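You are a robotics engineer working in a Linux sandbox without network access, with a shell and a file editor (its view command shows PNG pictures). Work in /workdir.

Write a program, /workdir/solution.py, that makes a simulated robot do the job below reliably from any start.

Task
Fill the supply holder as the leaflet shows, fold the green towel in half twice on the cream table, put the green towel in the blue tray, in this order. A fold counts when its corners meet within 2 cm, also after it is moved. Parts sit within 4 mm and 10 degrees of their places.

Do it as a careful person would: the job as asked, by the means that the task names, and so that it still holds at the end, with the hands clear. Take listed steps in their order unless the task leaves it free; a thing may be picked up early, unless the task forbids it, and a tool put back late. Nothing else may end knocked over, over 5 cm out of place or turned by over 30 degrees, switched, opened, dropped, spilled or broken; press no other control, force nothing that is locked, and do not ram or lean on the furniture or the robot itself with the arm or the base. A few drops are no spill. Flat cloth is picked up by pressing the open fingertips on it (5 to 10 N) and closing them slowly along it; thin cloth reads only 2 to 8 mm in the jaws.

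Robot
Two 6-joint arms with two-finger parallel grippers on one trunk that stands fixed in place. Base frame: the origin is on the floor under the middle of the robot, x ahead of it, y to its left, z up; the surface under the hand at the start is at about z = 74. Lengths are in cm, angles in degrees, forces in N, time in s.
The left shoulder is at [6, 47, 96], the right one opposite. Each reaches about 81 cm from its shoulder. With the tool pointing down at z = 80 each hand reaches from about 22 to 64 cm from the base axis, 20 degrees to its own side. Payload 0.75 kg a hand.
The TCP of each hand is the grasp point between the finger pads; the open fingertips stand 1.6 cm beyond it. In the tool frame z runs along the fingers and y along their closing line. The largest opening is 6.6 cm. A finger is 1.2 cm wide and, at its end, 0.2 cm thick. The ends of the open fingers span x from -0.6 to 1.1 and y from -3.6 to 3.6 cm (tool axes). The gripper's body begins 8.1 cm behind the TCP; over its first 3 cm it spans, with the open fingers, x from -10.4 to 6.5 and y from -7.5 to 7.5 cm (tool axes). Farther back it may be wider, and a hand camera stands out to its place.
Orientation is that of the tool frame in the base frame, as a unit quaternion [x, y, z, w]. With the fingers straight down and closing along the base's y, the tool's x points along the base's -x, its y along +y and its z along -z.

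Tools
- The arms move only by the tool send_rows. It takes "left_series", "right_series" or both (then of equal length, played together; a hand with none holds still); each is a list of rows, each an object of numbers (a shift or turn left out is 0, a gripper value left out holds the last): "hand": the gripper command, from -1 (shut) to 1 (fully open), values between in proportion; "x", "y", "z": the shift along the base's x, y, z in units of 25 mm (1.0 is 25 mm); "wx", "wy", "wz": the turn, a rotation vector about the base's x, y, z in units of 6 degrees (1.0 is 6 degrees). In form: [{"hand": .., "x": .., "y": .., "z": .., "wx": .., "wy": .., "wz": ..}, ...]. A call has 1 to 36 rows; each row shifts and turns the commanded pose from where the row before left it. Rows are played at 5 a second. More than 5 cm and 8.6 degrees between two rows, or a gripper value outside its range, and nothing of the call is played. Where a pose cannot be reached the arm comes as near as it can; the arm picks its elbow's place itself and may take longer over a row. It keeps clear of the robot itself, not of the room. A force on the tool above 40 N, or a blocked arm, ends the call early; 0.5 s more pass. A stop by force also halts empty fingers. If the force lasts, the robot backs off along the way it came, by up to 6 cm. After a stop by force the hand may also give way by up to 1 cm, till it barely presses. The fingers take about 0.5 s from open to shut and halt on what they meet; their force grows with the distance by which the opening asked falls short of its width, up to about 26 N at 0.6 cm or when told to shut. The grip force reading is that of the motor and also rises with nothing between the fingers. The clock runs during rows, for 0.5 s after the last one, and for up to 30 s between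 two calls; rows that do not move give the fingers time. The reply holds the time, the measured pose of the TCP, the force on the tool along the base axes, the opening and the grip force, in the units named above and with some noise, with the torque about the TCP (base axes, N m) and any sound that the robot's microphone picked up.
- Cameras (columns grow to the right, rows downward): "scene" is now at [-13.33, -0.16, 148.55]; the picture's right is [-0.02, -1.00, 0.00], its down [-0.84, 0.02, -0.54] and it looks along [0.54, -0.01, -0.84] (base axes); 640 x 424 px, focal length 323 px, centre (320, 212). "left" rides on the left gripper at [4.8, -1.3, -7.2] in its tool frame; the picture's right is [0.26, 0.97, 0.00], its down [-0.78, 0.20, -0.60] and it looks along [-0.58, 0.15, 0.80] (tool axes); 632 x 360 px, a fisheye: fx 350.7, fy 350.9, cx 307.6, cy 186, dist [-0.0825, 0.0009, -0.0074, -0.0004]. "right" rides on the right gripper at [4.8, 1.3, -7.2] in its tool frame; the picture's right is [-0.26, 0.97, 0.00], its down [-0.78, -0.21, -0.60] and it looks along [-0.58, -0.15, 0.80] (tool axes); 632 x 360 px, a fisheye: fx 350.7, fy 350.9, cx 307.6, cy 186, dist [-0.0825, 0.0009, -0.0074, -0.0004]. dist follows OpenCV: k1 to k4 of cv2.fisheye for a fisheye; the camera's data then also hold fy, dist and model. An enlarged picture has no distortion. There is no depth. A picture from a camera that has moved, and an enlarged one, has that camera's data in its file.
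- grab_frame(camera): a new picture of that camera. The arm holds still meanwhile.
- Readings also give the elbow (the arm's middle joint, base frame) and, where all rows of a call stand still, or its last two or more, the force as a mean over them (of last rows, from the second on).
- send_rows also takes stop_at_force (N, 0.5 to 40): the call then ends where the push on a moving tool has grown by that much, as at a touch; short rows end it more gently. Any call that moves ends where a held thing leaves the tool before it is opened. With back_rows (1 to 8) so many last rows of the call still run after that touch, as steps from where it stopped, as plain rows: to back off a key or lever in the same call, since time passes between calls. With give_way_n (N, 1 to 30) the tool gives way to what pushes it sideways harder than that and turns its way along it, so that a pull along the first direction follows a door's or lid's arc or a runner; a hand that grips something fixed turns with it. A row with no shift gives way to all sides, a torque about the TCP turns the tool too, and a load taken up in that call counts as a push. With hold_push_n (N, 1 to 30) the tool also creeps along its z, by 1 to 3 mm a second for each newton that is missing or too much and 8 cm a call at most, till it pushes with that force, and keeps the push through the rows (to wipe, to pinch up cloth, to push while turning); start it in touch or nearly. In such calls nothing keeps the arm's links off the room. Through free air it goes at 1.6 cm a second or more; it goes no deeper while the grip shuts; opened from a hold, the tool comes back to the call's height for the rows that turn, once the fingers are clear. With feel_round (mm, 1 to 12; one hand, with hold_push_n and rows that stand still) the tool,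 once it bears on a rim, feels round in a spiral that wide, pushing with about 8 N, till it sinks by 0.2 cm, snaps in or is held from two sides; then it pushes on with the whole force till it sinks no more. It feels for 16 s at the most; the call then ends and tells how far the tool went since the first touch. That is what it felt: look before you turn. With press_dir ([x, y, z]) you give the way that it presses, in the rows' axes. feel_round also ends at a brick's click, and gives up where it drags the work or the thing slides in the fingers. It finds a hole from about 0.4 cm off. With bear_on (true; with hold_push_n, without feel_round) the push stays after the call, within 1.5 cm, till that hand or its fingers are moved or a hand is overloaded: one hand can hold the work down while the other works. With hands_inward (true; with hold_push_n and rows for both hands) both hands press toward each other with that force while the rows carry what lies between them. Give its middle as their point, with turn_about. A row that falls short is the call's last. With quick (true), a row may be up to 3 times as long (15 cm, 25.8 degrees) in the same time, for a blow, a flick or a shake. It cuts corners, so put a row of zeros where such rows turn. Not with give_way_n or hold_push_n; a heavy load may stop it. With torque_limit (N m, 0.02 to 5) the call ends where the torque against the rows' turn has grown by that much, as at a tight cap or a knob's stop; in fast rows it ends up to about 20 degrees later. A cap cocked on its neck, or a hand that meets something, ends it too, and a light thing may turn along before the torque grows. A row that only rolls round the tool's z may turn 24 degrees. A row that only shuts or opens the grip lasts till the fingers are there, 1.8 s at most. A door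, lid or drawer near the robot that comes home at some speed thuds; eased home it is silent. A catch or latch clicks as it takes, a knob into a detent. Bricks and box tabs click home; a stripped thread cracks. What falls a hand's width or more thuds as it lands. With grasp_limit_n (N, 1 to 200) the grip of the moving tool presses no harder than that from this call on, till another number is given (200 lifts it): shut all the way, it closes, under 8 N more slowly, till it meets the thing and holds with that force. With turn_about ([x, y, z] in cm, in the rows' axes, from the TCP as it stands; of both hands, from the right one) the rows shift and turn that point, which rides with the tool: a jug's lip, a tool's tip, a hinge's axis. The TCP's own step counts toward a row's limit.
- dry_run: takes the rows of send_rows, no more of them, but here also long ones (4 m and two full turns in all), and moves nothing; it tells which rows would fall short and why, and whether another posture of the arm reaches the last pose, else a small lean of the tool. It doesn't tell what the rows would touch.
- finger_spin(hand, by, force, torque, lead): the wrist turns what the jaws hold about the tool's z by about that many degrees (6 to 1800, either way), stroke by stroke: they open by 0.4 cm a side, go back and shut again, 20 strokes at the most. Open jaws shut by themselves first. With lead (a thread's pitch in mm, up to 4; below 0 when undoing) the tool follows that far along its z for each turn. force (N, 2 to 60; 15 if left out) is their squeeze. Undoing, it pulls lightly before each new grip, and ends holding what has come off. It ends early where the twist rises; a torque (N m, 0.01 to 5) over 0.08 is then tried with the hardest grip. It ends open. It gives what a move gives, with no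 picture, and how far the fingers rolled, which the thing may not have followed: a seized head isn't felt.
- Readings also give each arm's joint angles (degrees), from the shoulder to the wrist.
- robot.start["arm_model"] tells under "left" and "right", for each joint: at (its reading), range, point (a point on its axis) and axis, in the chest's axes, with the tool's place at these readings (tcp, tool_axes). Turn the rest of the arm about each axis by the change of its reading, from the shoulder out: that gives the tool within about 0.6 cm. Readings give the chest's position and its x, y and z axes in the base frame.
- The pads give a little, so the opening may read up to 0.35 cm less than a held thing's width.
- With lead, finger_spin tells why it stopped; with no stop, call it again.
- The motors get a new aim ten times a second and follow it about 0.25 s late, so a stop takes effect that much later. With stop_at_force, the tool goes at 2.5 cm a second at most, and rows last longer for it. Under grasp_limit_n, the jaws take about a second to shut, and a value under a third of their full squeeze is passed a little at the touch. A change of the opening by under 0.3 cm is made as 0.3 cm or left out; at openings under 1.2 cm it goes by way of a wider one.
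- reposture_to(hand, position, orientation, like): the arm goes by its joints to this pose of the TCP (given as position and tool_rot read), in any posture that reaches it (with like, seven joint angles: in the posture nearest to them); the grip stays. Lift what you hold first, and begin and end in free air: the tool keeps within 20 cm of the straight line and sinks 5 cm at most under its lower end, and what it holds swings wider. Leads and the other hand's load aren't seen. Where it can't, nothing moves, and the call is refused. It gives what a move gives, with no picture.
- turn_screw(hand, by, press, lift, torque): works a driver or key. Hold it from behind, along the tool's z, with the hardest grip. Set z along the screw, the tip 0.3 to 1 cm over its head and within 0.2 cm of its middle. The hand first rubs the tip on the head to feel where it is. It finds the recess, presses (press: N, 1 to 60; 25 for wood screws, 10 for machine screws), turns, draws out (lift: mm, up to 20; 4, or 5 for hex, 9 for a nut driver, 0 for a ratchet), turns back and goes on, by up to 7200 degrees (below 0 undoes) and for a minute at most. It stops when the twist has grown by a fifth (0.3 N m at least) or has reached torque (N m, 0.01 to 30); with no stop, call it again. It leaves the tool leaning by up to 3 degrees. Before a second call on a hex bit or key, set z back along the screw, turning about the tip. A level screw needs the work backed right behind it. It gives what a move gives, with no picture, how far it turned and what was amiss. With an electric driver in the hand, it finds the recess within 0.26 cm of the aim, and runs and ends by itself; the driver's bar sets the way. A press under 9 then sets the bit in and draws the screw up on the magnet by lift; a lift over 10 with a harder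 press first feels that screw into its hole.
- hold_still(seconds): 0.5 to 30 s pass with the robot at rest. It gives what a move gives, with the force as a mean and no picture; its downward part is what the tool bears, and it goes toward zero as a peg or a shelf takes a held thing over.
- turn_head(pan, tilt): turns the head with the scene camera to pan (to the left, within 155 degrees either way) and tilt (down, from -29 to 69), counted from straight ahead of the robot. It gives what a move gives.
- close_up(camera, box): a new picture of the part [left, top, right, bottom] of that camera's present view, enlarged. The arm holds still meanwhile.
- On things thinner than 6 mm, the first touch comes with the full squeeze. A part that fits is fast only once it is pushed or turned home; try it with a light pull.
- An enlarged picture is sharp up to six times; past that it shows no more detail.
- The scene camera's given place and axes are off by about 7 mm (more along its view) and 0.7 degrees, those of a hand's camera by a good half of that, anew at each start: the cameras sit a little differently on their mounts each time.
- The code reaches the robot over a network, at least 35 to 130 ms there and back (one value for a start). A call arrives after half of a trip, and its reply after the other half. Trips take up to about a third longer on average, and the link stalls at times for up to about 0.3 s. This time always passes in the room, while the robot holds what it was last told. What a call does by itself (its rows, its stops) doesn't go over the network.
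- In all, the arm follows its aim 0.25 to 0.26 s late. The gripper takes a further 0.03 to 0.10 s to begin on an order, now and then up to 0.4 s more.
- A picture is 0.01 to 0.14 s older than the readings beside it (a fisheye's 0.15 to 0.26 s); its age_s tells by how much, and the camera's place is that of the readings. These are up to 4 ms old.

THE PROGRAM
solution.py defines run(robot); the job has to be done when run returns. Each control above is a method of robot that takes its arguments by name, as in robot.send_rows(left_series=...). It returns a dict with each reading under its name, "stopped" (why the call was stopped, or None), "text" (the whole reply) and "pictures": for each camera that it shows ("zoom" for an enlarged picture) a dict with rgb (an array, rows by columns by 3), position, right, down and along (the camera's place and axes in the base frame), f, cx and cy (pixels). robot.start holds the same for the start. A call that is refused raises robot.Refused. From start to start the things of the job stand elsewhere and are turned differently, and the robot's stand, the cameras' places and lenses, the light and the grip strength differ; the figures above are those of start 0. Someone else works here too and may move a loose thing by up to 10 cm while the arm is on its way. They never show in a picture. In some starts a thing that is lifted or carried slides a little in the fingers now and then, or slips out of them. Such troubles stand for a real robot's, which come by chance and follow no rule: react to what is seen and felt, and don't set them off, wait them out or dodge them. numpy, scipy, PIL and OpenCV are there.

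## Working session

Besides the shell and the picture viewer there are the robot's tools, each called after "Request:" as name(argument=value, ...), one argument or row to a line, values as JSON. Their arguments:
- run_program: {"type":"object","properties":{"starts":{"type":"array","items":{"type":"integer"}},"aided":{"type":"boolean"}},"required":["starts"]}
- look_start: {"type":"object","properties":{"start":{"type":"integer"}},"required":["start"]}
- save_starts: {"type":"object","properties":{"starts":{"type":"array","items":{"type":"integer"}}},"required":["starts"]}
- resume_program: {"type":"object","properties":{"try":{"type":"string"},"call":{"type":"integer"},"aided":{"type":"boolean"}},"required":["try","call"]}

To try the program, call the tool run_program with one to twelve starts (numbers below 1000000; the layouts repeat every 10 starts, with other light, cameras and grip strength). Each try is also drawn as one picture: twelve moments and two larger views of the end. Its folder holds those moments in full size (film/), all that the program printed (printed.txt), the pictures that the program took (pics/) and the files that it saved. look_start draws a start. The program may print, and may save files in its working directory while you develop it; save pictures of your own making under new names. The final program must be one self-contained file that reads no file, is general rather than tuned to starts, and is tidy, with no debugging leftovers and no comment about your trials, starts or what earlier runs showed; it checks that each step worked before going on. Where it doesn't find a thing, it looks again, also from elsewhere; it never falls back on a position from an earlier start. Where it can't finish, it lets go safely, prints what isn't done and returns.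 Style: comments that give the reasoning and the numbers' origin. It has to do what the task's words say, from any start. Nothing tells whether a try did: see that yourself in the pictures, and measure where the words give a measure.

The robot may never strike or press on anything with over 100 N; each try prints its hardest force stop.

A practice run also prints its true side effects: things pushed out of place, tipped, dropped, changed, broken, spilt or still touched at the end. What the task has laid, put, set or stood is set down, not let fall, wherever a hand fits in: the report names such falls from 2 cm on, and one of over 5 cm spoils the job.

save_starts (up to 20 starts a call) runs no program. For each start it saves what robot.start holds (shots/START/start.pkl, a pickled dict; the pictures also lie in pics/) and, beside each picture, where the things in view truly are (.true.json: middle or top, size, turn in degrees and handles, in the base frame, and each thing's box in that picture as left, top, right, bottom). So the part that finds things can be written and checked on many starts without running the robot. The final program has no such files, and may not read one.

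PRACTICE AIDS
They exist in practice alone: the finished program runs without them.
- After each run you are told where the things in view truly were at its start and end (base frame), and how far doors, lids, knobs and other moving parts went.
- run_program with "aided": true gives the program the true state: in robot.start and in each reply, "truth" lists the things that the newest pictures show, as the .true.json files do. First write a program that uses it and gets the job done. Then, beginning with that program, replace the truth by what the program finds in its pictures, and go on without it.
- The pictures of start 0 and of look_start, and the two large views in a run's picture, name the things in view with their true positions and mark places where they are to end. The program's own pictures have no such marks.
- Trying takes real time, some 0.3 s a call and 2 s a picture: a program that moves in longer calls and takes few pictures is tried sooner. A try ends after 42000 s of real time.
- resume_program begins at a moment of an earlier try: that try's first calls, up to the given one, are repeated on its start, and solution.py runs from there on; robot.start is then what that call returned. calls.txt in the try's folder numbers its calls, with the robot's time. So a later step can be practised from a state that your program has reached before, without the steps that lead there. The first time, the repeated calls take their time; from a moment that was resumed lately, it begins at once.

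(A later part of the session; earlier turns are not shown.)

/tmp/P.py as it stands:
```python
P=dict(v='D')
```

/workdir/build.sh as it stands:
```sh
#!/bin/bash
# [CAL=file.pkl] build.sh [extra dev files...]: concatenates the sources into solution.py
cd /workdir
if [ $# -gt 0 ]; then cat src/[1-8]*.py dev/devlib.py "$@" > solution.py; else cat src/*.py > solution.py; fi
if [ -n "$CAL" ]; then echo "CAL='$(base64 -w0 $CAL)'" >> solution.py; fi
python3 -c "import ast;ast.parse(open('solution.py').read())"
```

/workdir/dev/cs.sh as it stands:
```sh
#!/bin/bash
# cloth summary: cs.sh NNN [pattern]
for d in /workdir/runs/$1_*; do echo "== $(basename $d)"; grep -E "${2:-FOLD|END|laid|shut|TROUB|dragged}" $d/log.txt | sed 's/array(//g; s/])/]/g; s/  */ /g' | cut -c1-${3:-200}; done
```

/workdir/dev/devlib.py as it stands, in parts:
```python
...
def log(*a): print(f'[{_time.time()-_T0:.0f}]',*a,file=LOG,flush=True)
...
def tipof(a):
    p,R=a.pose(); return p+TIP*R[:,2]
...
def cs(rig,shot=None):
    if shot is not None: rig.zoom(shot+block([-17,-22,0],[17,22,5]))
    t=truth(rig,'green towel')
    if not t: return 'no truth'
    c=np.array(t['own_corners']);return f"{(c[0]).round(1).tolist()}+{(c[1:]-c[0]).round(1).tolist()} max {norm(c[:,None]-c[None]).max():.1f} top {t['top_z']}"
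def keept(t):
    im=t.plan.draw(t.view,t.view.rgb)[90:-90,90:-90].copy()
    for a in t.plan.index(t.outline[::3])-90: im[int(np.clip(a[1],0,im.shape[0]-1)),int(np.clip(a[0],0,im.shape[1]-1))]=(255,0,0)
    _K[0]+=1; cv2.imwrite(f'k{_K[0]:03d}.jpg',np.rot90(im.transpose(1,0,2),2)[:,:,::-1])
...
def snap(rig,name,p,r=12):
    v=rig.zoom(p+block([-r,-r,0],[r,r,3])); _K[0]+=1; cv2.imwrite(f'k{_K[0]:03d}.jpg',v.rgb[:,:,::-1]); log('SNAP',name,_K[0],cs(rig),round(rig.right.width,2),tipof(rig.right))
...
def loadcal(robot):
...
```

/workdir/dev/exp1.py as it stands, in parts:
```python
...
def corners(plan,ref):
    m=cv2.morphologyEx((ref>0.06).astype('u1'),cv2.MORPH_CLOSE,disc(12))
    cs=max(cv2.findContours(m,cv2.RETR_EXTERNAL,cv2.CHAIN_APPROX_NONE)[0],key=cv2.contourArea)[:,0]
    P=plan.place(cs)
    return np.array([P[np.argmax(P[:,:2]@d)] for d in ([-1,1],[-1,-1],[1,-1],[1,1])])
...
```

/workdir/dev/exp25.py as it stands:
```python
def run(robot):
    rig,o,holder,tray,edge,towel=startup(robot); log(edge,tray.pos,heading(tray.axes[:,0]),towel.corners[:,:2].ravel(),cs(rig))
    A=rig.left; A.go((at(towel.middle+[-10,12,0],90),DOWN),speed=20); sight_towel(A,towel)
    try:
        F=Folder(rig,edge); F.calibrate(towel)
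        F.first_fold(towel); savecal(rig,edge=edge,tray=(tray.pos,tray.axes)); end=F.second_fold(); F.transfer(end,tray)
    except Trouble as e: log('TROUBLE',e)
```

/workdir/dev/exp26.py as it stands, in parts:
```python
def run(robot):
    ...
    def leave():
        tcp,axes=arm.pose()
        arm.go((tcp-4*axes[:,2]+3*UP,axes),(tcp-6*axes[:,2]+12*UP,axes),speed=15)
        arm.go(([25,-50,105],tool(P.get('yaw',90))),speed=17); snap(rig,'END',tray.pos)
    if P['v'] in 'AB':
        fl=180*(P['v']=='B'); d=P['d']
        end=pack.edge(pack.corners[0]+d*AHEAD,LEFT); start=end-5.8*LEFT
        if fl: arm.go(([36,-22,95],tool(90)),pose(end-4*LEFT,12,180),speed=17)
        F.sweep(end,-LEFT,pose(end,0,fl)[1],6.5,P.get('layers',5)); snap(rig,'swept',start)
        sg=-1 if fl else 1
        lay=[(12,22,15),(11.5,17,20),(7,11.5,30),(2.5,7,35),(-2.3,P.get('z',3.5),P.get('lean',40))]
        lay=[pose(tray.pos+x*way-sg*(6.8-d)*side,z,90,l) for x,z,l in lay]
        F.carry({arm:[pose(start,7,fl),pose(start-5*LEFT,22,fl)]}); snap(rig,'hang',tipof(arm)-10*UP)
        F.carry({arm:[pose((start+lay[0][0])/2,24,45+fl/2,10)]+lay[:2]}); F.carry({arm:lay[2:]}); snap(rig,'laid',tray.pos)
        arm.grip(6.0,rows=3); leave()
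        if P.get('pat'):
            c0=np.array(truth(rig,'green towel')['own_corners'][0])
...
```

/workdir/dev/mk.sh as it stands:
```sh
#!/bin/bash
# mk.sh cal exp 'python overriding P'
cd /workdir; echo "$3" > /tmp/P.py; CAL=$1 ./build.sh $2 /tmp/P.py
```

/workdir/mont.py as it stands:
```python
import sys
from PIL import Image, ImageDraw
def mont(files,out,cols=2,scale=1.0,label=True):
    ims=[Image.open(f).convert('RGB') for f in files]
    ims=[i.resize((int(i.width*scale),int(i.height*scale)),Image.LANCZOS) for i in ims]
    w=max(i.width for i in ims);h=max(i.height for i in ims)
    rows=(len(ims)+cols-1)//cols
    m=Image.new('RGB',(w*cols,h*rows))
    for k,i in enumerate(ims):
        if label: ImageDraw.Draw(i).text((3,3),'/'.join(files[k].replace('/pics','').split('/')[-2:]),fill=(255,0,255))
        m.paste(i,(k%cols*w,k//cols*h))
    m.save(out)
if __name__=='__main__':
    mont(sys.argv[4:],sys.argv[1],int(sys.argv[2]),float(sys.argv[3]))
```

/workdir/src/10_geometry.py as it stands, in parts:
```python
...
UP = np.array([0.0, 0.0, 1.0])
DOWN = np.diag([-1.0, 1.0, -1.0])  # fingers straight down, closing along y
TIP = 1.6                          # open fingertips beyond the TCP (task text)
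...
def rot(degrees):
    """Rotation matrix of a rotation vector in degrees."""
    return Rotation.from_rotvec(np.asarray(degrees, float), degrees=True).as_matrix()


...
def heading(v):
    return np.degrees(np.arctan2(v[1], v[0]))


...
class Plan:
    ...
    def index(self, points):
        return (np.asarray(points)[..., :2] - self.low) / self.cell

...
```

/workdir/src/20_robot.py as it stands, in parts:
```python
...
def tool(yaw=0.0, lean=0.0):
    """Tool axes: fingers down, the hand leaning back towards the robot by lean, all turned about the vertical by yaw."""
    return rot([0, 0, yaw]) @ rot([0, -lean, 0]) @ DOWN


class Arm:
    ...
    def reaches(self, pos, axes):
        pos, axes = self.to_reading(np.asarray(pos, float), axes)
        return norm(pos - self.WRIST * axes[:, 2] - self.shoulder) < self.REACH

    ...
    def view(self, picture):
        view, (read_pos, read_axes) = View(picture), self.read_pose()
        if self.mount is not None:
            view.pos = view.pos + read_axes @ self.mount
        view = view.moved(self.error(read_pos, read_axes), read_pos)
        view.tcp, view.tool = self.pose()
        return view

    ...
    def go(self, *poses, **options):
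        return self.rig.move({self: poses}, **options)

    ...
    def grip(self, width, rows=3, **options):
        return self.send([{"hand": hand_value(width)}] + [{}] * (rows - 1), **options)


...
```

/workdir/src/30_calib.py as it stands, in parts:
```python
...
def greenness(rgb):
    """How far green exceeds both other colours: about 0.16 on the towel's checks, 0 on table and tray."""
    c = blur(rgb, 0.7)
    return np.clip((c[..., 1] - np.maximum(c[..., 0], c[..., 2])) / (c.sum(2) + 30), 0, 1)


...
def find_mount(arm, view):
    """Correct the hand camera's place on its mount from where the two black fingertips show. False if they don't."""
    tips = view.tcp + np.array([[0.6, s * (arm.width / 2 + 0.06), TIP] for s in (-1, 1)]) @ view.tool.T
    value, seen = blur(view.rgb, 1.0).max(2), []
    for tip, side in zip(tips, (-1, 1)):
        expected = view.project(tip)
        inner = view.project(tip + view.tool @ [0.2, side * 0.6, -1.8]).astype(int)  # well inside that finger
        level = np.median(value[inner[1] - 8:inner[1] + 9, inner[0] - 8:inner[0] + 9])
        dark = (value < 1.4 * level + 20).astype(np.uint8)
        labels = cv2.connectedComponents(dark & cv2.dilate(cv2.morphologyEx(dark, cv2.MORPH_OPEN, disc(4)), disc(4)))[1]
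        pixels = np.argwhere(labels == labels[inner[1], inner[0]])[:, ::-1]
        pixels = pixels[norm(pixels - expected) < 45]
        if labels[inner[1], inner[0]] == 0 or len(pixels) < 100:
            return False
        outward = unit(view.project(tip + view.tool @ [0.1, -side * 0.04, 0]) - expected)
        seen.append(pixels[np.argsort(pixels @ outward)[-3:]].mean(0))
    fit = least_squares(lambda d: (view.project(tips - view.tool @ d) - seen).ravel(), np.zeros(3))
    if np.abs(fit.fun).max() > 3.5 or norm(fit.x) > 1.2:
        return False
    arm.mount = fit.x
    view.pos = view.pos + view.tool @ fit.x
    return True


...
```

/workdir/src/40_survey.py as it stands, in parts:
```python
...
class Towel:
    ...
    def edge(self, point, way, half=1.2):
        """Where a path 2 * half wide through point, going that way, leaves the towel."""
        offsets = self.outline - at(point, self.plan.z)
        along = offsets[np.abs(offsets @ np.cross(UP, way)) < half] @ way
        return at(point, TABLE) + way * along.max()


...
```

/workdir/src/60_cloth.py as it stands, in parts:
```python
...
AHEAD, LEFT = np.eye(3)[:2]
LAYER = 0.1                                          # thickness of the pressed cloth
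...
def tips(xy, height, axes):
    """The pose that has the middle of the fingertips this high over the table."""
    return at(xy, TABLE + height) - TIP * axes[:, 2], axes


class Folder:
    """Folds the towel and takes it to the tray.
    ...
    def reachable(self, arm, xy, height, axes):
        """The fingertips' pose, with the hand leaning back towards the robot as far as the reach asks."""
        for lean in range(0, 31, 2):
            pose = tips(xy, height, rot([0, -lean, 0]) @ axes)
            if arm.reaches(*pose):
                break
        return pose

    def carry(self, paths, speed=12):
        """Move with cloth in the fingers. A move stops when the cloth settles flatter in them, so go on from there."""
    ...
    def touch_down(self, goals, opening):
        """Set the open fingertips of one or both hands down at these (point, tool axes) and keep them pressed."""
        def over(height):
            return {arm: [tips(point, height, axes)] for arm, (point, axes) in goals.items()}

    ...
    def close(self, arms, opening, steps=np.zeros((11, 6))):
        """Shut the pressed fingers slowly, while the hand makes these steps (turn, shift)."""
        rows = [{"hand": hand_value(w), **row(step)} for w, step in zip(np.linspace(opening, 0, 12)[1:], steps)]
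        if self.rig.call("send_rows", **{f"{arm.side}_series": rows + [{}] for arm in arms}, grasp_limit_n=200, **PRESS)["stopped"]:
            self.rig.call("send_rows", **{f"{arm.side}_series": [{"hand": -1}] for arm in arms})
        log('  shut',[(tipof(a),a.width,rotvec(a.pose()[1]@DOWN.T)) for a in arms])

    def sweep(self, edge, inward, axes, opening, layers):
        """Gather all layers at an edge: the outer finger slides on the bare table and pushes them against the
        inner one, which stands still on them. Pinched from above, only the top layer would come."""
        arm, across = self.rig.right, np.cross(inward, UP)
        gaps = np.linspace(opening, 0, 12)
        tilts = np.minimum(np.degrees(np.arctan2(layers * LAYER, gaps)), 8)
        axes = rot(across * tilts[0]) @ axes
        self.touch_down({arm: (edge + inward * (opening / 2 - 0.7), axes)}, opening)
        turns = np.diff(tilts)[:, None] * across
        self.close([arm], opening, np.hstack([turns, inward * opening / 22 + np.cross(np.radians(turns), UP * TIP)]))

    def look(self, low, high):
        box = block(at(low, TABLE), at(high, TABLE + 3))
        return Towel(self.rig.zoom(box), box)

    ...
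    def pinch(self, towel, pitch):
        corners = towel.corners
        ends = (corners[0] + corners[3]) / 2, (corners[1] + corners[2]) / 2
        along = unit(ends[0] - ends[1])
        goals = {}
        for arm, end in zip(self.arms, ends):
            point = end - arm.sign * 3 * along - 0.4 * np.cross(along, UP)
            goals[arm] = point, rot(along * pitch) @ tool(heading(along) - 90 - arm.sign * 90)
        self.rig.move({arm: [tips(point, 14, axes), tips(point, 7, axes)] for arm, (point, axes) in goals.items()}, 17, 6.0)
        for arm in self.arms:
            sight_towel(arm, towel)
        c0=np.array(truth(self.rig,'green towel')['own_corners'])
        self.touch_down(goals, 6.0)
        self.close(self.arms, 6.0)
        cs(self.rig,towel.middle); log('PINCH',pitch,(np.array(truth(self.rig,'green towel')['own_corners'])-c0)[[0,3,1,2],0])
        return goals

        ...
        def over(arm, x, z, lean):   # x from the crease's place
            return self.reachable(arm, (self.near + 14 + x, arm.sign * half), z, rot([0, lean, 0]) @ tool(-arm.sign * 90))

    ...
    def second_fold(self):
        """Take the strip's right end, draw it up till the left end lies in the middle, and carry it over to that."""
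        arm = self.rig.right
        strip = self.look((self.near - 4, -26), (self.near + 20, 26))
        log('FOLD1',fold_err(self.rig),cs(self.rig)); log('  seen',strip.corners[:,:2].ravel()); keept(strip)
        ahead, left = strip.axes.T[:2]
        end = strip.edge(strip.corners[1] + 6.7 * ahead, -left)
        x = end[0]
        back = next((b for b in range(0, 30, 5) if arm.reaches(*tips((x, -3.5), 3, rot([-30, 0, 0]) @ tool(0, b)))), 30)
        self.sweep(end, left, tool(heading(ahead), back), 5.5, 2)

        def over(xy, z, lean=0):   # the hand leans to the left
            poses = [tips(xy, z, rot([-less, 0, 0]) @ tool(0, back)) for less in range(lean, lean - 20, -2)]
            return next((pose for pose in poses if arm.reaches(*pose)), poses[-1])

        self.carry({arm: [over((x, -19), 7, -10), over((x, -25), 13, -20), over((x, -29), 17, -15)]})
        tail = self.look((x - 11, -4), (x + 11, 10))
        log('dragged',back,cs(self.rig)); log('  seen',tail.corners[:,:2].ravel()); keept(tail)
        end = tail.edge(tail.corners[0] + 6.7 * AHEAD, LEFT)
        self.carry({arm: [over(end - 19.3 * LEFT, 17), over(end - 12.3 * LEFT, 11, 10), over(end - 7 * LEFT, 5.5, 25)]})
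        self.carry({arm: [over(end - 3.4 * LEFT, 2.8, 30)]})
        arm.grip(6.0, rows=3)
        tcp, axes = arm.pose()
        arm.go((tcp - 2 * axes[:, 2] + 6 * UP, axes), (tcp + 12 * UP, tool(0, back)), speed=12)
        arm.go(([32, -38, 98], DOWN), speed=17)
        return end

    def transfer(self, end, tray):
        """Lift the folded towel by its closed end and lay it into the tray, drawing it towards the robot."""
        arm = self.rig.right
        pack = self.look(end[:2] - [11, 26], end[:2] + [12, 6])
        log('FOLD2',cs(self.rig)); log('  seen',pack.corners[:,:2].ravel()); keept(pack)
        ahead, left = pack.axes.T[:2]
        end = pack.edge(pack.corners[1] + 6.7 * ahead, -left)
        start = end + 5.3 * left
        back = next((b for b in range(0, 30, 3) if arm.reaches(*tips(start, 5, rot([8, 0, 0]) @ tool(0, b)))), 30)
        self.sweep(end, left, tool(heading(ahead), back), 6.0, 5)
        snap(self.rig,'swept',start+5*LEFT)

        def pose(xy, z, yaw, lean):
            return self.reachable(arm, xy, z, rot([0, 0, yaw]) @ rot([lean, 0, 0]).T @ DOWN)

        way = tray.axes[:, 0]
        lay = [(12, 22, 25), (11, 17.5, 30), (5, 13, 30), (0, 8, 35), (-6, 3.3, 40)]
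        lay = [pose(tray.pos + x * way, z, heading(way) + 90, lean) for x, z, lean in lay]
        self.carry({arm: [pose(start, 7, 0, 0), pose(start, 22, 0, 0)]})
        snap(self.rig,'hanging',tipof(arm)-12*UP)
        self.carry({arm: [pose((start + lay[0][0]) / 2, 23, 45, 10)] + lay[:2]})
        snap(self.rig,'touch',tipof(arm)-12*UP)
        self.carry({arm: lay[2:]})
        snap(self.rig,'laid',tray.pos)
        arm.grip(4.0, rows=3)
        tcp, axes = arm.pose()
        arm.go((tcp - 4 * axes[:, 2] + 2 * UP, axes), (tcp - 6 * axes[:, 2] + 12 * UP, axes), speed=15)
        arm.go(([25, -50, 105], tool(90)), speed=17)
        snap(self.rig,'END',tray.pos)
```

```bash
cd /workdir; for r in 039 040 041 042; do dev/cs.sh $r 'SNAP|swept|shut' 150; done; python3 mont.py pics/a.png 4 0.6 runs/039_*/k00{1,2,4,7}.jpg runs/040_*/k00{1,2,3,4}.jpg runs/041_*/k00{1,2,3,4}.jpg runs/042_*/k00{1,2,3}.jpg
```

```text
== 039_start101
[469] shut [([35.11, -3.21, 74.63], 0.82, [-4.95, -1.39, 0.47])]
[471] SNAP swept 1 [31.8, -3.6, 74.7]+[[0.4, 0.9, 0.8], [0.4, 0.2, 1.8], [0.0, -0.1, -0.6]] max 2.5 top 78.2 0.82 [35.11 -3.21 74.63]
[495] SNAP hang 2 [32.2, -11.1, 94.5]+[[0.3, 0.8, 0.8], [0.4, 0.3, 1.8], [0.0, 0.0, -0.6]] max 2.5 top 97.6 0.51 [ 35.3 -10.56 94.32]
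[545] SNAP laid 3 [42.3, -39.9, 78.0]+[[-1.1, 0.3, 0.1], [-1.3, 0.3, 1.3], [0.5, 0.0, -0.4]] max 2.5 top 80.7 0.49 [ 43.87 -36.24 78.26]
[567] SNAP END 4 [36.7, -39.2, 74.5]+[[0.7, -0.4, 0.4], [0.9, 0.5, 0.5], [2.0, -0.3, 0.0]] max 2.0 top 77.0 6.0 [ 25.27 -49.66 103.93]
[584] SNAP pat 5 [36.6, -39.1, 74.5]+[[0.7, -0.5, 0.3], [0.8, 0.5, 0.5], [2.0, -0.4, 0.0]] max 2.0 top 77.1 0.44 [ 40.43 -36.65 79.59]
[600] SNAP pat 6 [36.6, -39.1, 74.5]+[[0.6, -0.5, 0.3], [0.8, 0.4, 0.5], [2.0, -0.4, 0.0]] max 2.0 top 77.1 0.44 [ 40.55 -32.11 79.37]
[607] SNAP END 7 [36.6, -39.1, 74.5]+[[0.6, -0.5, 0.3], [0.8, 0.4, 0.5], [2.0, -0.4, 0.0]] max 2.0 top 77.1 0.44 [ 25.26 -49.93 104.29]
== 040_start101
[55] shut [([35.01, -2.92, 74.58], 0.84, [ 2.89, -8.43, -178.96])]
[56] SNAP swept 1 [32.0, -2.2, 75.3]+[[0.4, 0.1, 1.4], [0.1, -0.2, 2.1], [0.6, 0.2, -1.1]] max 3.3 top 77.9 0.84 [35.01 -2.92 74.58]
[74] SNAP hang 2 [32.1, -10.2, 95.1]+[[0.4, 0.3, 1.1], [0.2, -0.1, 1.8], [0.4, 0.3, -1.1]] max 2.9 top 97.5 0.47 [ 35.09 -10.62 94.25]
[120] SNAP laid 3 [43.0, -27.0, 79.4]+[[-0.2, -0.2, 0.9], [-1.2, 0.0, 1.1], [1.2, -0.3, -0.7]] max 3.0 top 80.5 0.44 [ 43.88 -28.69 78.35]
[139] SNAP END 4 [37.2, -27.1, 75.7]+[[-0.7, 1.4, -0.1], [-1.0, 1.0, -0.5], [2.6, 0.7, 0.6]] max 3.8 top 76.7 6.02 [ 25.26 -49.57 103.95]
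== 041_start101
[48] shut [([ 39.67, -14.28, 74.56], 0.87, [ 7.49, -1.61, -0.17])]
[48] swept [32.6, 1.0, 74.2]+[[0.0, -0.8, 0.3], [0.3, -1.1, 0.5], [0.2, -1.5, -0.1]] max 1.5 top 77.8
[103] SNAP hang 1 [23.6, -25.8, 74.1]+[[1.2, -1.2, 0.6], [1.9, -0.4, 2.7], [-0.3, -0.8, 0.4]] max 3.3 top 94.7 0.32 [ 24.56 -32.03 92.26]
[123] SNAP wipe 2 [28.0, -25.5, 74.1]+[[1.2, -2.0, 0.0], [2.3, -0.6, 1.8], [0.0, -1.2, 0.2]] max 3.0 top 86.0 0.32 [ 41.98 -32.36 83.71]
[147] SNAP laid 3 [35.7, -25.1, 74.5]+[[0.8, -2.0, 0.0], [3.1, -0.6, 0.0], [0.0, -1.4, 0.3]] max 3.2 top 79.6 0.32 [ 52.65 -32.43 77.36]
[177] SNAP END 4 [35.7, -25.1, 74.5]+[[0.7, -2.0, 0.0], [3.1, -0.6, 0.0], [0.2, -1.3, 0.3]] max 3.2 top 77.7 3.02 [ 25.28 -50.22 104.37]
== 042_start101
[53] shut [([ 39.84, -14.39, 74.55], 1.06, [ 7.71, -1.38, -0.41])]
[53] swept [32.3, 1.3, 74.2]+[[-0.1, -0.8, 0.3], [0.0, -1.5, 0.6], [0.1, -1.4, -0.1]] max 1.6 top 78.0
[72] SNAP over 1 [33.8, -17.8, 74.1]+[[0.3, -1.2, 0.3], [-0.9, -2.9, 1.9], [0.2, -1.4, 0.0]] max 3.6 top 82.4 0.86 [ 41.41 -34.1 80.27]
[82] SNAP laid 2 [34.3, -24.5, 77.4]+[[0.3, -0.3, -0.9], [-0.8, -2.0, -2.4], [0.2, 0.0, -1.6]] max 3.2 top 80.1 0.34 [ 42.45 -39.36 78.44]
[102] SNAP END 3 [34.3, -24.5, 77.3]+[[0.3, -0.3, -0.9], [-0.8, -2.1, -2.3], [0.2, 0.0, -1.5]] max 3.2 top 77.7 3.06 [ 25.2 -50.08 104.26]
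```

View /workdir/pics/a.png

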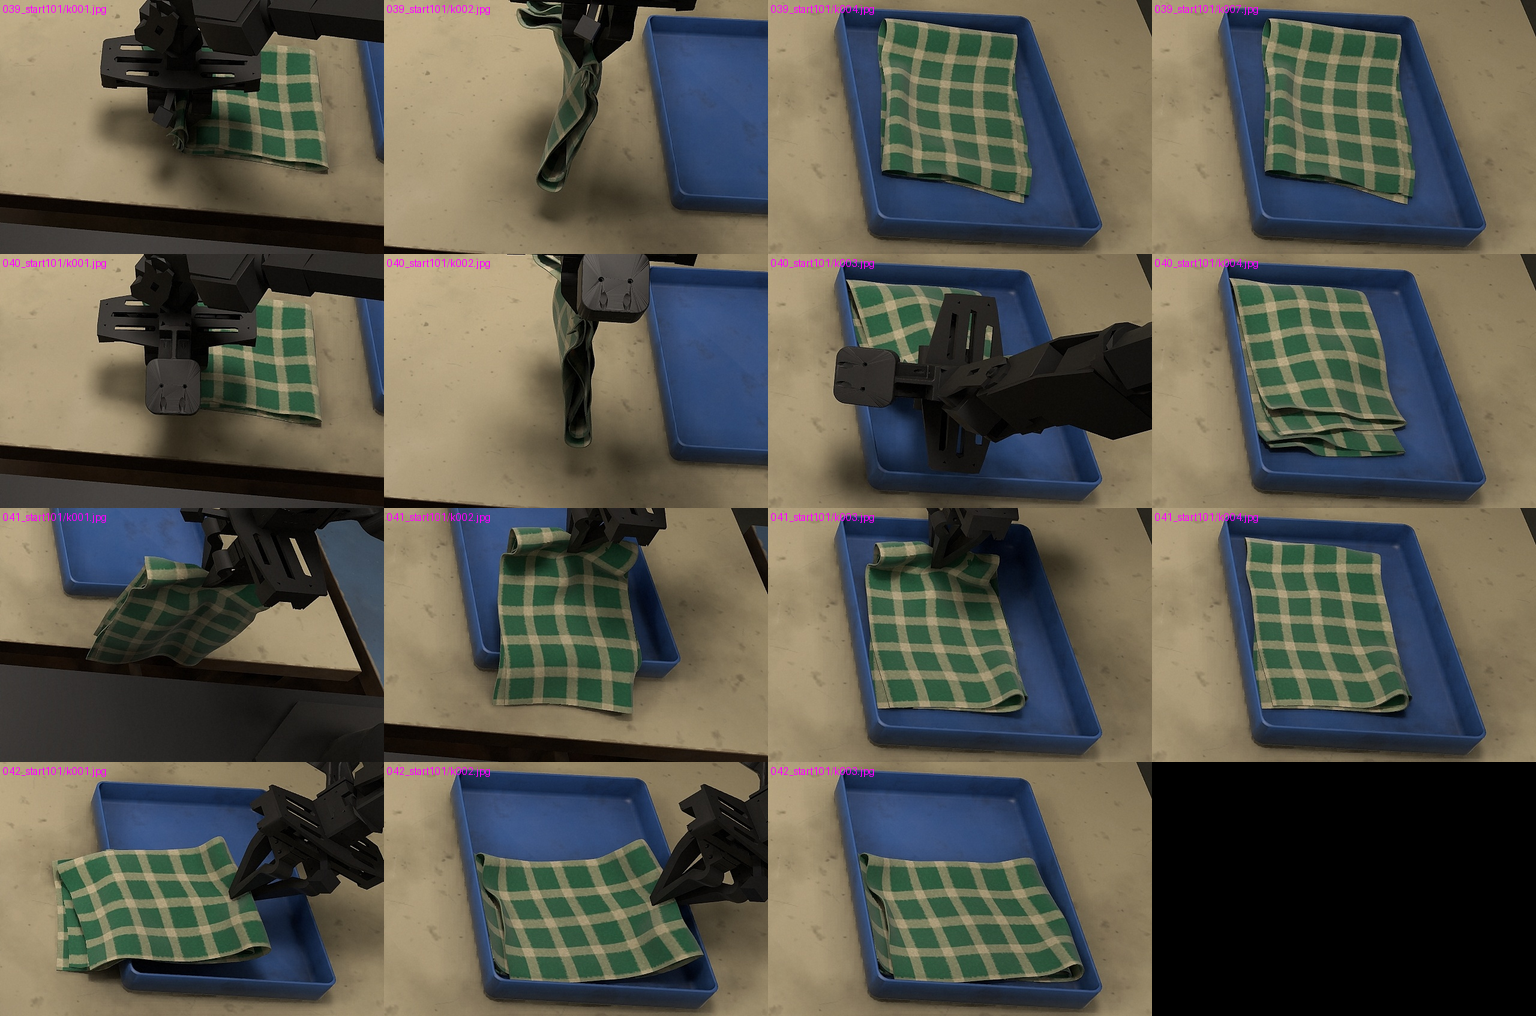

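```bash
cd /workdir
cat > dev/exp27.py <<'E'
def run(robot):
    rig,c=loadcal(robot); F=Folder(rig,c['edge']); arm=rig.right
    def pose(xy,z,lean=0): return F.reachable(arm,xy,z,rot([-lean,0,0])@DOWN)
    def sweep(edge,opening,gap,drag,layers=5):
        inward=-LEFT; across=np.cross(inward,UP); gaps=np.linspace(opening,0,12)
        tilts=np.minimum(np.degrees(np.arctan2(layers*LAYER,gaps)),8)
        F.touch_down({arm:(edge+inward*(opening/2-gap),rot(across*tilts[0])@pose(edge,0)[1])},opening)
        turns=np.diff(tilts)[:,None]*across
        F.close([arm],opening,np.hstack([turns,inward*(opening/22+np.array(drag+[0]*(11-len(drag))))[:,None]+np.cross(np.radians(turns),UP*TIP)]))
    for opening,gap,drag,lift in P:
        pack=F.look((F.near-6,-26),(F.near+20,8)); log('STATE',cs(rig))
        end=pack.edge(pack.corners[0]+3*AHEAD,LEFT)
        sweep(end,opening,gap,drag); s=tipof(arm)
        if lift: F.carry({arm:[pose(s,7),pose(s-5*LEFT,22)]}); F.carry({arm:[pose(s-11*LEFT,17),pose(s-7*LEFT,11.5,15),pose(s-3*LEFT,7,25)]})
        F.carry({arm:[pose(s+1.5*lift*LEFT,3.2,25)]}); arm.grip(6.0,rows=3)
        tcp,axes=arm.pose(); arm.go((tcp-3*axes[:,2]+4*UP,axes),([34,-22,92],DOWN),speed=17)
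        log('DID',opening,gap,drag,lift)
    F.look((F.near-6,-26),(F.near+20,8)); log('STATE',cs(rig))
E
dev/mk.sh runs/038_start101/cal.pkl dev/exp27.py "P=[(6.5,0.7,[],0),(6.5,0.7,[],0),(6.5,0.7,[.5,.5,.5],0),(6.5,.7,[],1)]"
```

```text
(no output)
```

Request:
resume_program(
  try="038_start101",
  call=52,
  aided=true,
)

```text
start 101: the program ran to its end; ended at 162 s after 45 calls; force stops 0; side effects: none; picture: runs/043_start101/film.png
truly, at the start (base frame, cm): green wire spool middle [42.2, 47.9, 75.5], turned -106.0 degrees; red wire spool middle [43.5, 39.5, 75.5], turned 169.0 degrees; black wire spool middle [41.1, 29.8, 75.5], turned 156.0 degrees; glue bottle middle [32.7, 34.9, 77.9], turned -107.0 degrees; blue fuse jar middle [29.2, 43.0, 76.1], turned 176.0 degrees; yellow grease pot middle [32.2, 53.2, 75.6], turned 138.0 degrees; green towel middle [50.4, 0.6, 74.1], its own corners [[35.0, 20.6, 74.1], [37.2, -19.4, 74.1], [64.9, -19.0, 74.1], [62.7, 21.1, 74.1]], 100% lying open; cream table top [60.0, 1.5, 74.0], turned -90.0 degrees; towel tray top [45.0, -33.0, 74.4], turned -90.0 degrees; leaflet middle [76.0, 32.2, 87.3], turned -95.0 degrees; blue tray middle [45.0, -33.0, 75.7], turned -90.0 degrees
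truly, at the end (base frame, cm): green wire spool middle [42.2, 47.9, 75.5], turned -106.0 degrees; red wire spool middle [43.5, 39.5, 75.5], turned 169.0 degrees; black wire spool middle [41.1, 29.8, 75.5], turned 156.0 degrees; glue bottle middle [32.7, 34.9, 77.9], turned -107.0 degrees; blue fuse jar middle [29.2, 43.0, 76.1], turned 176.0 degrees; yellow grease pot middle [32.2, 53.2, 75.6], turned 138.0 degrees; green towel middle [37.5, -6.0, 74.9], its own corners [[31.4, 3.0, 74.1], [32.7, 2.9, 75.0], [32.9, 2.8, 75.2], [32.2, 2.6, 74.1]], 26% lying open; cream table top [60.0, 1.5, 74.0], turned -90.0 degrees; towel tray top [45.2, -33.8, 74.4], turned -88.0 degrees; blue tray middle [45.2, -33.8, 75.7], turned -88.0 degrees
```

```bash
cd /workdir; dev/cs.sh 043 'STATE|DID|shut|level' 150
```

```text
== 043_start101
[1] STATE [31.3, 0.6, 74.2]+[[0.0, -0.8, 0.3], [0.4, -0.9, 0.6], [0.3, -1.4, -0.1]] max 1.4 top 76.5
[31] level [([-0.14, -0.01, 0.55], [ 0.58, -0.05, -0.06], [-1.8, -2.4, 16.3], [0.18, 0.22, 0.1]]
[57] shut [([35.01, -3.04, 74.65], 0.74, [-4.94, -1.73, 0.36])]
[96] DID 6.5 0.7 [] 0
[97] STATE [31.6, -2.1, 74.3]+[[-0.1, 0.4, 0.8], [0.3, 0.3, 1.4], [0.7, -1.2, -0.2]] max 2.2 top 76.6
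[123] level [([0.08, 0.19, 0.55], [ 0.53, -0.26, -0. ], [-1.6, -3.9, 17.0], [0.28, 0.18, 0.05]]
[144] shut [([35.73, -4.48, 74.59], 0.84, [-4.87, -1.49, 0.4 ])]
[187] DID 6.5 0.7 [] 0
[188] STATE [31.9, 0.6, 74.1]+[[-0.1, -0.4, 0.2], [0.1, -0.7, 0.7], [-0.3, -1.5, 0.0]] max 1.5 top 76.5
[217] level [([-0.01, 0.21, 0.54], [ 0.56, 0.05, -0.09], [-1.9, -3.6, 16.8], [0.24, 0.13, 0.07]]
[244] shut [([35.29, -4.07, 74.64], 0.86, [-4.52, -1.26, 0.86])]
[285] DID 6.5 0.7 [0.5, 0.5, 0.5] 0
[286] STATE [31.1, -1.8, 74.3]+[[0.5, 0.7, 1.4], [0.9, 0.5, 1.7], [0.5, -0.3, -0.2]] max 2.1 top 76.7
[318] level [([0.07, 0.11, 0.55], [ 0.41, -0.16, -0.03], [-1.7, -3.4, 17.4], [0.3, 0.17, 0.12]]
[353] shut [([36.36, -4.48, 74.58], 0.65, [-4.91, -1.39, 0.5 ])]
[437] DID 6.5 0.7 [] 1
[438] STATE [31.4, 3.0, 74.1]+[[1.3, -0.1, 0.9], [1.5, -0.2, 1.1], [0.8, -0.4, 0.0]] max 1.9 top 76.5
```

```bash
cd /workdir
python3 - <<'E'
s=open('src/60_cloth.py').read()
s=s.replace("def sweep(self, edge, inward, axes, opening, layers):","def sweep(self, edge, inward, axes, opening, layers, shove=0.0):")
s=s.replace("""        self.close([arm], opening, np.hstack([turns, inward * opening / 22 + np.cross(np.radians(turns), UP * TIP)]))""",
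"""        shifts = (opening / 22 + shove / 3 * (np.arange(11) < 3))[:, None] * inward
        self.close([arm], opening, np.hstack([turns, shifts + np.cross(np.radians(turns), UP * TIP)]))""")
open('src/60_cloth.py','w').write(s)
s=open('dev/exp26.py').read()
s=s.replace("P.get('layers',5))","P.get('layers',5),P.get('shove',0))")
open('dev/exp26.py','w').write(s)
E
dev/mk.sh runs/038_start101/cal.pkl dev/exp26.py "P=dict(v='A',d=3,shove=1.5)"
```

```text
(no output)
```

Request:
resume_program(
  try="038_start101",
  call=52,
  aided=true,
)

```text
start 101: the program ran to its end; ended at 117 s after 17 calls; force stops 0; side effects: none; picture: runs/044_start101/film.png
truly, at the start (base frame, cm): green wire spool middle [42.2, 47.9, 75.5], turned -106.0 degrees; red wire spool middle [43.5, 39.5, 75.5], turned 169.0 degrees; black wire spool middle [41.1, 29.8, 75.5], turned 156.0 degrees; glue bottle middle [32.7, 34.9, 77.9], turned -107.0 degrees; blue fuse jar middle [29.2, 43.0, 76.1], turned 176.0 degrees; yellow grease pot middle [32.2, 53.2, 75.6], turned 138.0 degrees; green towel middle [50.4, 0.6, 74.1], its own corners [[35.0, 20.6, 74.1], [37.2, -19.4, 74.1], [64.9, -19.0, 74.1], [62.7, 21.1, 74.1]], 100% lying open; cream table top [60.0, 1.5, 74.0], turned -90.0 degrees; towel tray top [45.0, -33.0, 74.4], turned -90.0 degrees; leaflet middle [76.0, 32.2, 87.3], turned -95.0 degrees; blue tray middle [45.0, -33.0, 75.7], turned -90.0 degrees
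truly, at the end (base frame, cm): green wire spool middle [42.2, 47.9, 75.5], turned -106.0 degrees; red wire spool middle [43.5, 39.5, 75.5], turned 169.0 degrees; black wire spool middle [41.1, 29.8, 75.5], turned 156.0 degrees; glue bottle middle [32.7, 34.9, 77.9], turned -107.0 degrees; blue fuse jar middle [29.2, 43.0, 76.1], turned 176.0 degrees; yellow grease pot middle [32.2, 53.2, 75.6], turned 138.0 degrees; green towel middle [47.9, -34.7, 75.1], its own corners [[36.8, -39.0, 74.5], [37.2, -39.2, 74.7], [37.2, -38.4, 75.0], [38.8, -39.2, 74.5]], 26% lying open; cream table top [60.0, 1.5, 74.0], turned -90.0 degrees; towel tray top [45.2, -33.8, 74.4], turned -88.0 degrees; blue tray middle [45.2, -33.8, 75.7], turned -88.0 degrees
```

```bash
cd /workdir; dev/mk.sh runs/038_start101/cal.pkl dev/exp26.py "P=dict(v='A',d=4.5,shove=1.5)"
```

```text
(no output)
```

Request:
resume_program(
  try="038_start101",
  call=52,
  aided=true,
)

```text
start 101: the program ran to its end; ended at 117 s after 17 calls; force stops 0; side effects: none; picture: runs/045_start101/film.png
truly, at the start (base frame, cm): green wire spool middle [42.2, 47.9, 75.5], turned -106.0 degrees; red wire spool middle [43.5, 39.5, 75.5], turned 169.0 degrees; black wire spool middle [41.1, 29.8, 75.5], turned 156.0 degrees; glue bottle middle [32.7, 34.9, 77.9], turned -107.0 degrees; blue fuse jar middle [29.2, 43.0, 76.1], turned 176.0 degrees; yellow grease pot middle [32.2, 53.2, 75.6], turned 138.0 degrees; green towel middle [50.4, 0.6, 74.1], its own corners [[35.0, 20.6, 74.1], [37.2, -19.4, 74.1], [64.9, -19.0, 74.1], [62.7, 21.1, 74.1]], 100% lying open; cream table top [60.0, 1.5, 74.0], turned -90.0 degrees; towel tray top [45.0, -33.0, 74.4], turned -90.0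 degrees; leaflet middle [76.0, 32.2, 87.3], turned -95.0 degrees; blue tray middle [45.0, -33.0, 75.7], turned -90.0 degrees
truly, at the end (base frame, cm): green wire spool middle [42.2, 47.9, 75.5], turned -106.0 degrees; red wire spool middle [43.5, 39.5, 75.5], turned 169.0 degrees; black wire spool middle [41.1, 29.8, 75.5], turned 156.0 degrees; glue bottle middle [32.7, 34.9, 77.9], turned -107.0 degrees; blue fuse jar middle [29.2, 43.0, 76.1], turned 176.0 degrees; yellow grease pot middle [32.2, 53.2, 75.6], turned 138.0 degrees; green towel middle [47.4, -34.6, 75.0], its own corners [[36.8, -39.6, 74.5], [37.4, -39.8, 75.3], [37.5, -39.4, 75.4], [38.3, -39.4, 74.5]], 26% lying open; cream table top [60.0, 1.5, 74.0], turned -90.0 degrees; towel tray top [45.2, -33.8, 74.4], turned -88.0 degrees; blue tray middle [45.2, -33.8, 75.7], turned -88.0 degrees
```

```bash
cd /workdir; dev/mk.sh runs/038_start101/cal.pkl dev/exp26.py "P=dict(v='A',d=3,shove=2.4)"
```

```text
(no output)
```

Request:
resume_program(
  try="038_start101",
  call=52,
  aided=true,
)

```text
start 101: the program ran to its end; ended at 117 s after 17 calls; force stops 0; side effects: none; picture: runs/046_start101/film.png
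truly, at the start (base frame, cm): green wire spool middle [42.2, 47.9, 75.5], turned -106.0 degrees; red wire spool middle [43.5, 39.5, 75.5], turned 169.0 degrees; black wire spool middle [41.1, 29.8, 75.5], turned 156.0 degrees; glue bottle middle [32.7, 34.9, 77.9], turned -107.0 degrees; blue fuse jar middle [29.2, 43.0, 76.1], turned 176.0 degrees; yellow grease pot middle [32.2, 53.2, 75.6], turned 138.0 degrees; green towel middle [50.4, 0.6, 74.1], its own corners [[35.0, 20.6, 74.1], [37.2, -19.4, 74.1], [64.9, -19.0, 74.1], [62.7, 21.1, 74.1]], 100% lying open; cream table top [60.0, 1.5, 74.0], turned -90.0 degrees; towel tray top [45.0, -33.0, 74.4], turned -90.0 degrees; leaflet middle [76.0, 32.2, 87.3], turned -95.0 degrees; blue tray middle [45.0, -33.0, 75.7], turned -90.0 degrees
truly, at the end (base frame, cm): green wire spool middle [42.2, 47.9, 75.5], turned -106.0 degrees; red wire spool middle [43.5, 39.5, 75.5], turned 169.0 degrees; black wire spool middle [41.1, 29.8, 75.5], turned 156.0 degrees; glue bottle middle [32.7, 34.9, 77.9], turned -107.0 degrees; blue fuse jar middle [29.2, 43.0, 76.1], turned 176.0 degrees; yellow grease pot middle [32.2, 53.2, 75.6], turned 138.0 degrees; green towel middle [47.7, -34.7, 75.1], its own corners [[36.9, -39.5, 74.5], [37.2, -39.8, 74.7], [37.2, -39.0, 74.7], [38.6, -39.6, 74.5]], 26% lying open; cream table top [60.0, 1.5, 74.0], turned -90.0 degrees; towel tray top [45.2, -33.8, 74.4], turned -88.0 degrees; blue tray middle [45.2, -33.8, 75.7], turned -88.0 degrees
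```

```bash
cd /workdir; for r in 044 045 046; do dev/cs.sh $r 'SNAP|shut' 150; done; python3 mont.py pics/a.png 3 0.7 runs/044_*/k004.jpg runs/045_*/k004.jpg runs/046_*/k004.jpg
```

```text
== 044_start101
[62] shut [([34.89, -4.34, 74.62], 0.86, [-5.08, -1.37, 1.09])]
[63] SNAP swept 1 [31.6, -4.7, 74.9]+[[-0.1, 0.2, 0.3], [0.3, 0.2, 0.8], [0.0, 0.2, -0.8]] max 1.6 top 77.5 0.86 [34.89 -4.34 74.62]
[85] SNAP hang 2 [32.2, -11.4, 94.7]+[[-0.1, 0.3, 0.3], [0.4, 0.4, 0.7], [-0.1, 0.0, -0.9]] max 1.7 top 97.1 0.78 [ 35.37 -10.83 94.25]
[161] SNAP laid 3 [42.1, -39.8, 78.1]+[[-0.5, -0.1, 0.2], [-0.8, 0.3, 0.5], [0.6, -0.2, -0.6]] max 1.8 top 80.0 0.67 [ 43.82 -36.21 78.2 ]
[196] SNAP END 4 [36.8, -39.0, 74.5]+[[0.4, -0.2, 0.2], [0.4, 0.6, 0.5], [2.0, -0.2, 0.0]] max 2.0 top 77.4 6.04 [ 25.25 -49.61 103.97]
== 045_start101
[82] shut [([36.38, -4.12, 74.58], 0.82, [-4.23, -1.61, 1.19])]
[83] SNAP swept 1 [32.0, -3.5, 74.2]+[[0.1, 0.5, 1.4], [0.1, 0.4, 2.0], [-0.3, 0.1, -0.1]] max 2.2 top 78.1 0.82 [36.38 -4.12 74.58]
[116] SNAP hang 2 [32.4, -10.4, 94.2]+[[0.2, 0.4, 1.3], [0.1, 0.2, 1.9], [-0.2, -0.1, -0.4]] max 2.3 top 97.3 0.7 [ 36.75 -10.97 94.2 ]
[214] SNAP laid 3 [41.9, -40.2, 77.6]+[[-0.9, -0.1, 0.8], [-1.4, 0.2, 1.3], [0.3, 0.0, -0.5]] max 2.5 top 80.6 0.49 [ 43.91 -34.92 78.26]
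[254] SNAP END 4 [36.8, -39.6, 74.5]+[[0.6, -0.2, 0.8], [0.7, 0.2, 0.9], [1.5, 0.2, 0.0]] max 1.5 top 77.4 6.0 [ 25.36 -49.59 103.95]
== 046_start101
[77] shut [([35. , -5.14, 74.64], 0.84, [-4.97, -1.47, 0.67])]
[79] SNAP swept 1 [31.5, -5.3, 74.2]+[[0.2, 0.4, 0.6], [0.3, 0.3, 1.7], [0.0, -0.1, -0.1]] max 1.9 top 77.6 0.84 [35. -5.14 74.64]
[109] SNAP hang 2 [32.2, -11.1, 94.4]+[[-0.2, 0.3, 0.4], [0.2, 0.4, 1.3], [-0.2, -0.1, -0.8]] max 2.2 top 97.2 0.72 [ 35.42 -10.8 94.29]
[181] SNAP laid 3 [42.1, -40.1, 77.9]+[[-0.9, 0.1, 0.0], [-1.1, 0.2, 0.5], [0.6, -0.1, -0.5]] max 2.0 top 80.3 0.63 [ 43.85 -36.27 78.27]
[211] SNAP END 4 [36.9, -39.5, 74.5]+[[0.3, -0.3, 0.2], [0.3, 0.5, 0.2], [1.7, -0.1, 0.0]] max 1.7 top 77.2 5.97 [ 25.12 -49.56 104.01]
```

View /workdir/pics/a.png

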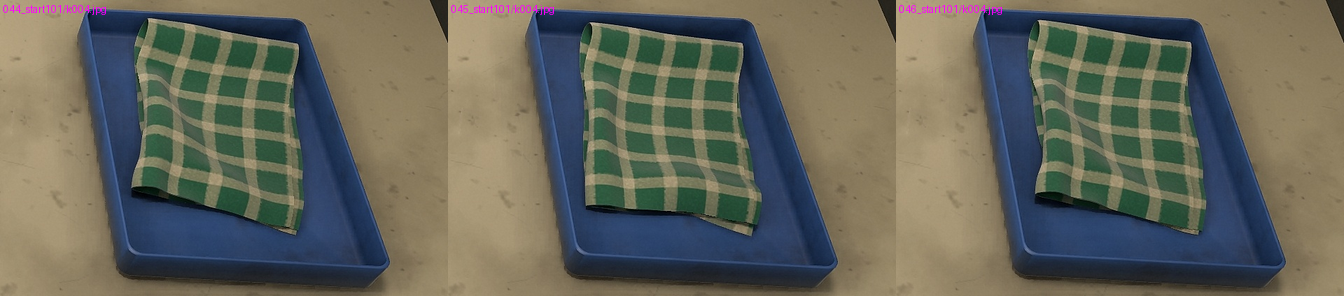

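```bash
cd /workdir
python3 - <<'E'
s=open('src/60_cloth.py').read()
s=s.replace("- 0.4 * np.cross(along, UP)","- 0.0 * np.cross(along, UP)")
s=s.replace("over(end - 3.4 * LEFT, 2.8, 30)","over(end - 3.2 * LEFT, 2.8, 30)")
a=s.index("    def transfer(")
s=s[:a]+'''    def transfer(self, end, tray):
        """Lift the folded towel by its open end and lay it into the tray, drawing it towards the robot."""
        arm = self.rig.right
        pack = self.look(end[:2] - [11, 26], end[:2] + [12, 6])
        log('FOLD2',cs(self.rig)); log('  seen',pack.corners[:,:2].ravel()); keept(pack)
        ahead, left = pack.axes.T[:2]
        end = pack.edge(pack.corners[0] + 4.5 * ahead, left)
        back = next((b for b in range(0, 30, 3) if arm.reaches(*tips(end - 2.5 * left, 5, rot([-8, -b, 0]) @ DOWN))), 30)
        self.sweep(end, -left, tool(heading(ahead), back), 6.5, 5, shove=2.0)
        start = arm.pose()[0]

        def pose(xy, z, yaw, lean):
            return self.reachable(arm, xy, z, rot([0, 0, yaw]) @ rot([lean, 0, 0]).T @ tool(0, back))

        way, side = tray.axes.T[:2]
        lay = [(9.5, 22, 15), (9, 17, 20), (4.8, 11.5, 30), (0.3, 7, 35), (-4.5, 3.5, 40)]
        lay = [pose(tray.pos + x * way - 1.5 * side, z, heading(way) + 90, lean) for x, z, lean in lay]
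        self.carry({arm: [pose(start, 7, 0, 0), pose(start - 5 * LEFT, 22, 0, 0)]})
        snap(self.rig,'hanging',tipof(arm)-10*UP)
        self.carry({arm: [pose((start + lay[0][0]) / 2, 24, 45, 10)] + lay[:2]})
        self.carry({arm: lay[2:]})
        snap(self.rig,'laid',tray.pos)
        arm.grip(6.0, rows=3)
        tcp, axes = arm.pose()
        arm.go((tcp - 4 * axes[:, 2] + 3 * UP, axes), (tcp - 6 * axes[:, 2] + 12 * UP, axes), speed=15)
        arm.go(([25, -50, 105], tool(90)), speed=17)
        snap(self.rig,'END',tray.pos)
'''
open('src/60_cloth.py','w').write(s)
s=open('src/30_calib.py').read()
s=s.replace("dark = (value < 1.4 * level + 20).astype(np.uint8)","dark = ((value < 1.4 * level + 20) & (greenness(view.rgb) < 0.05)).astype(np.uint8)")
open('src/30_calib.py','w').write(s)
E
./build.sh dev/exp25.py
```

```text
(no output)
```

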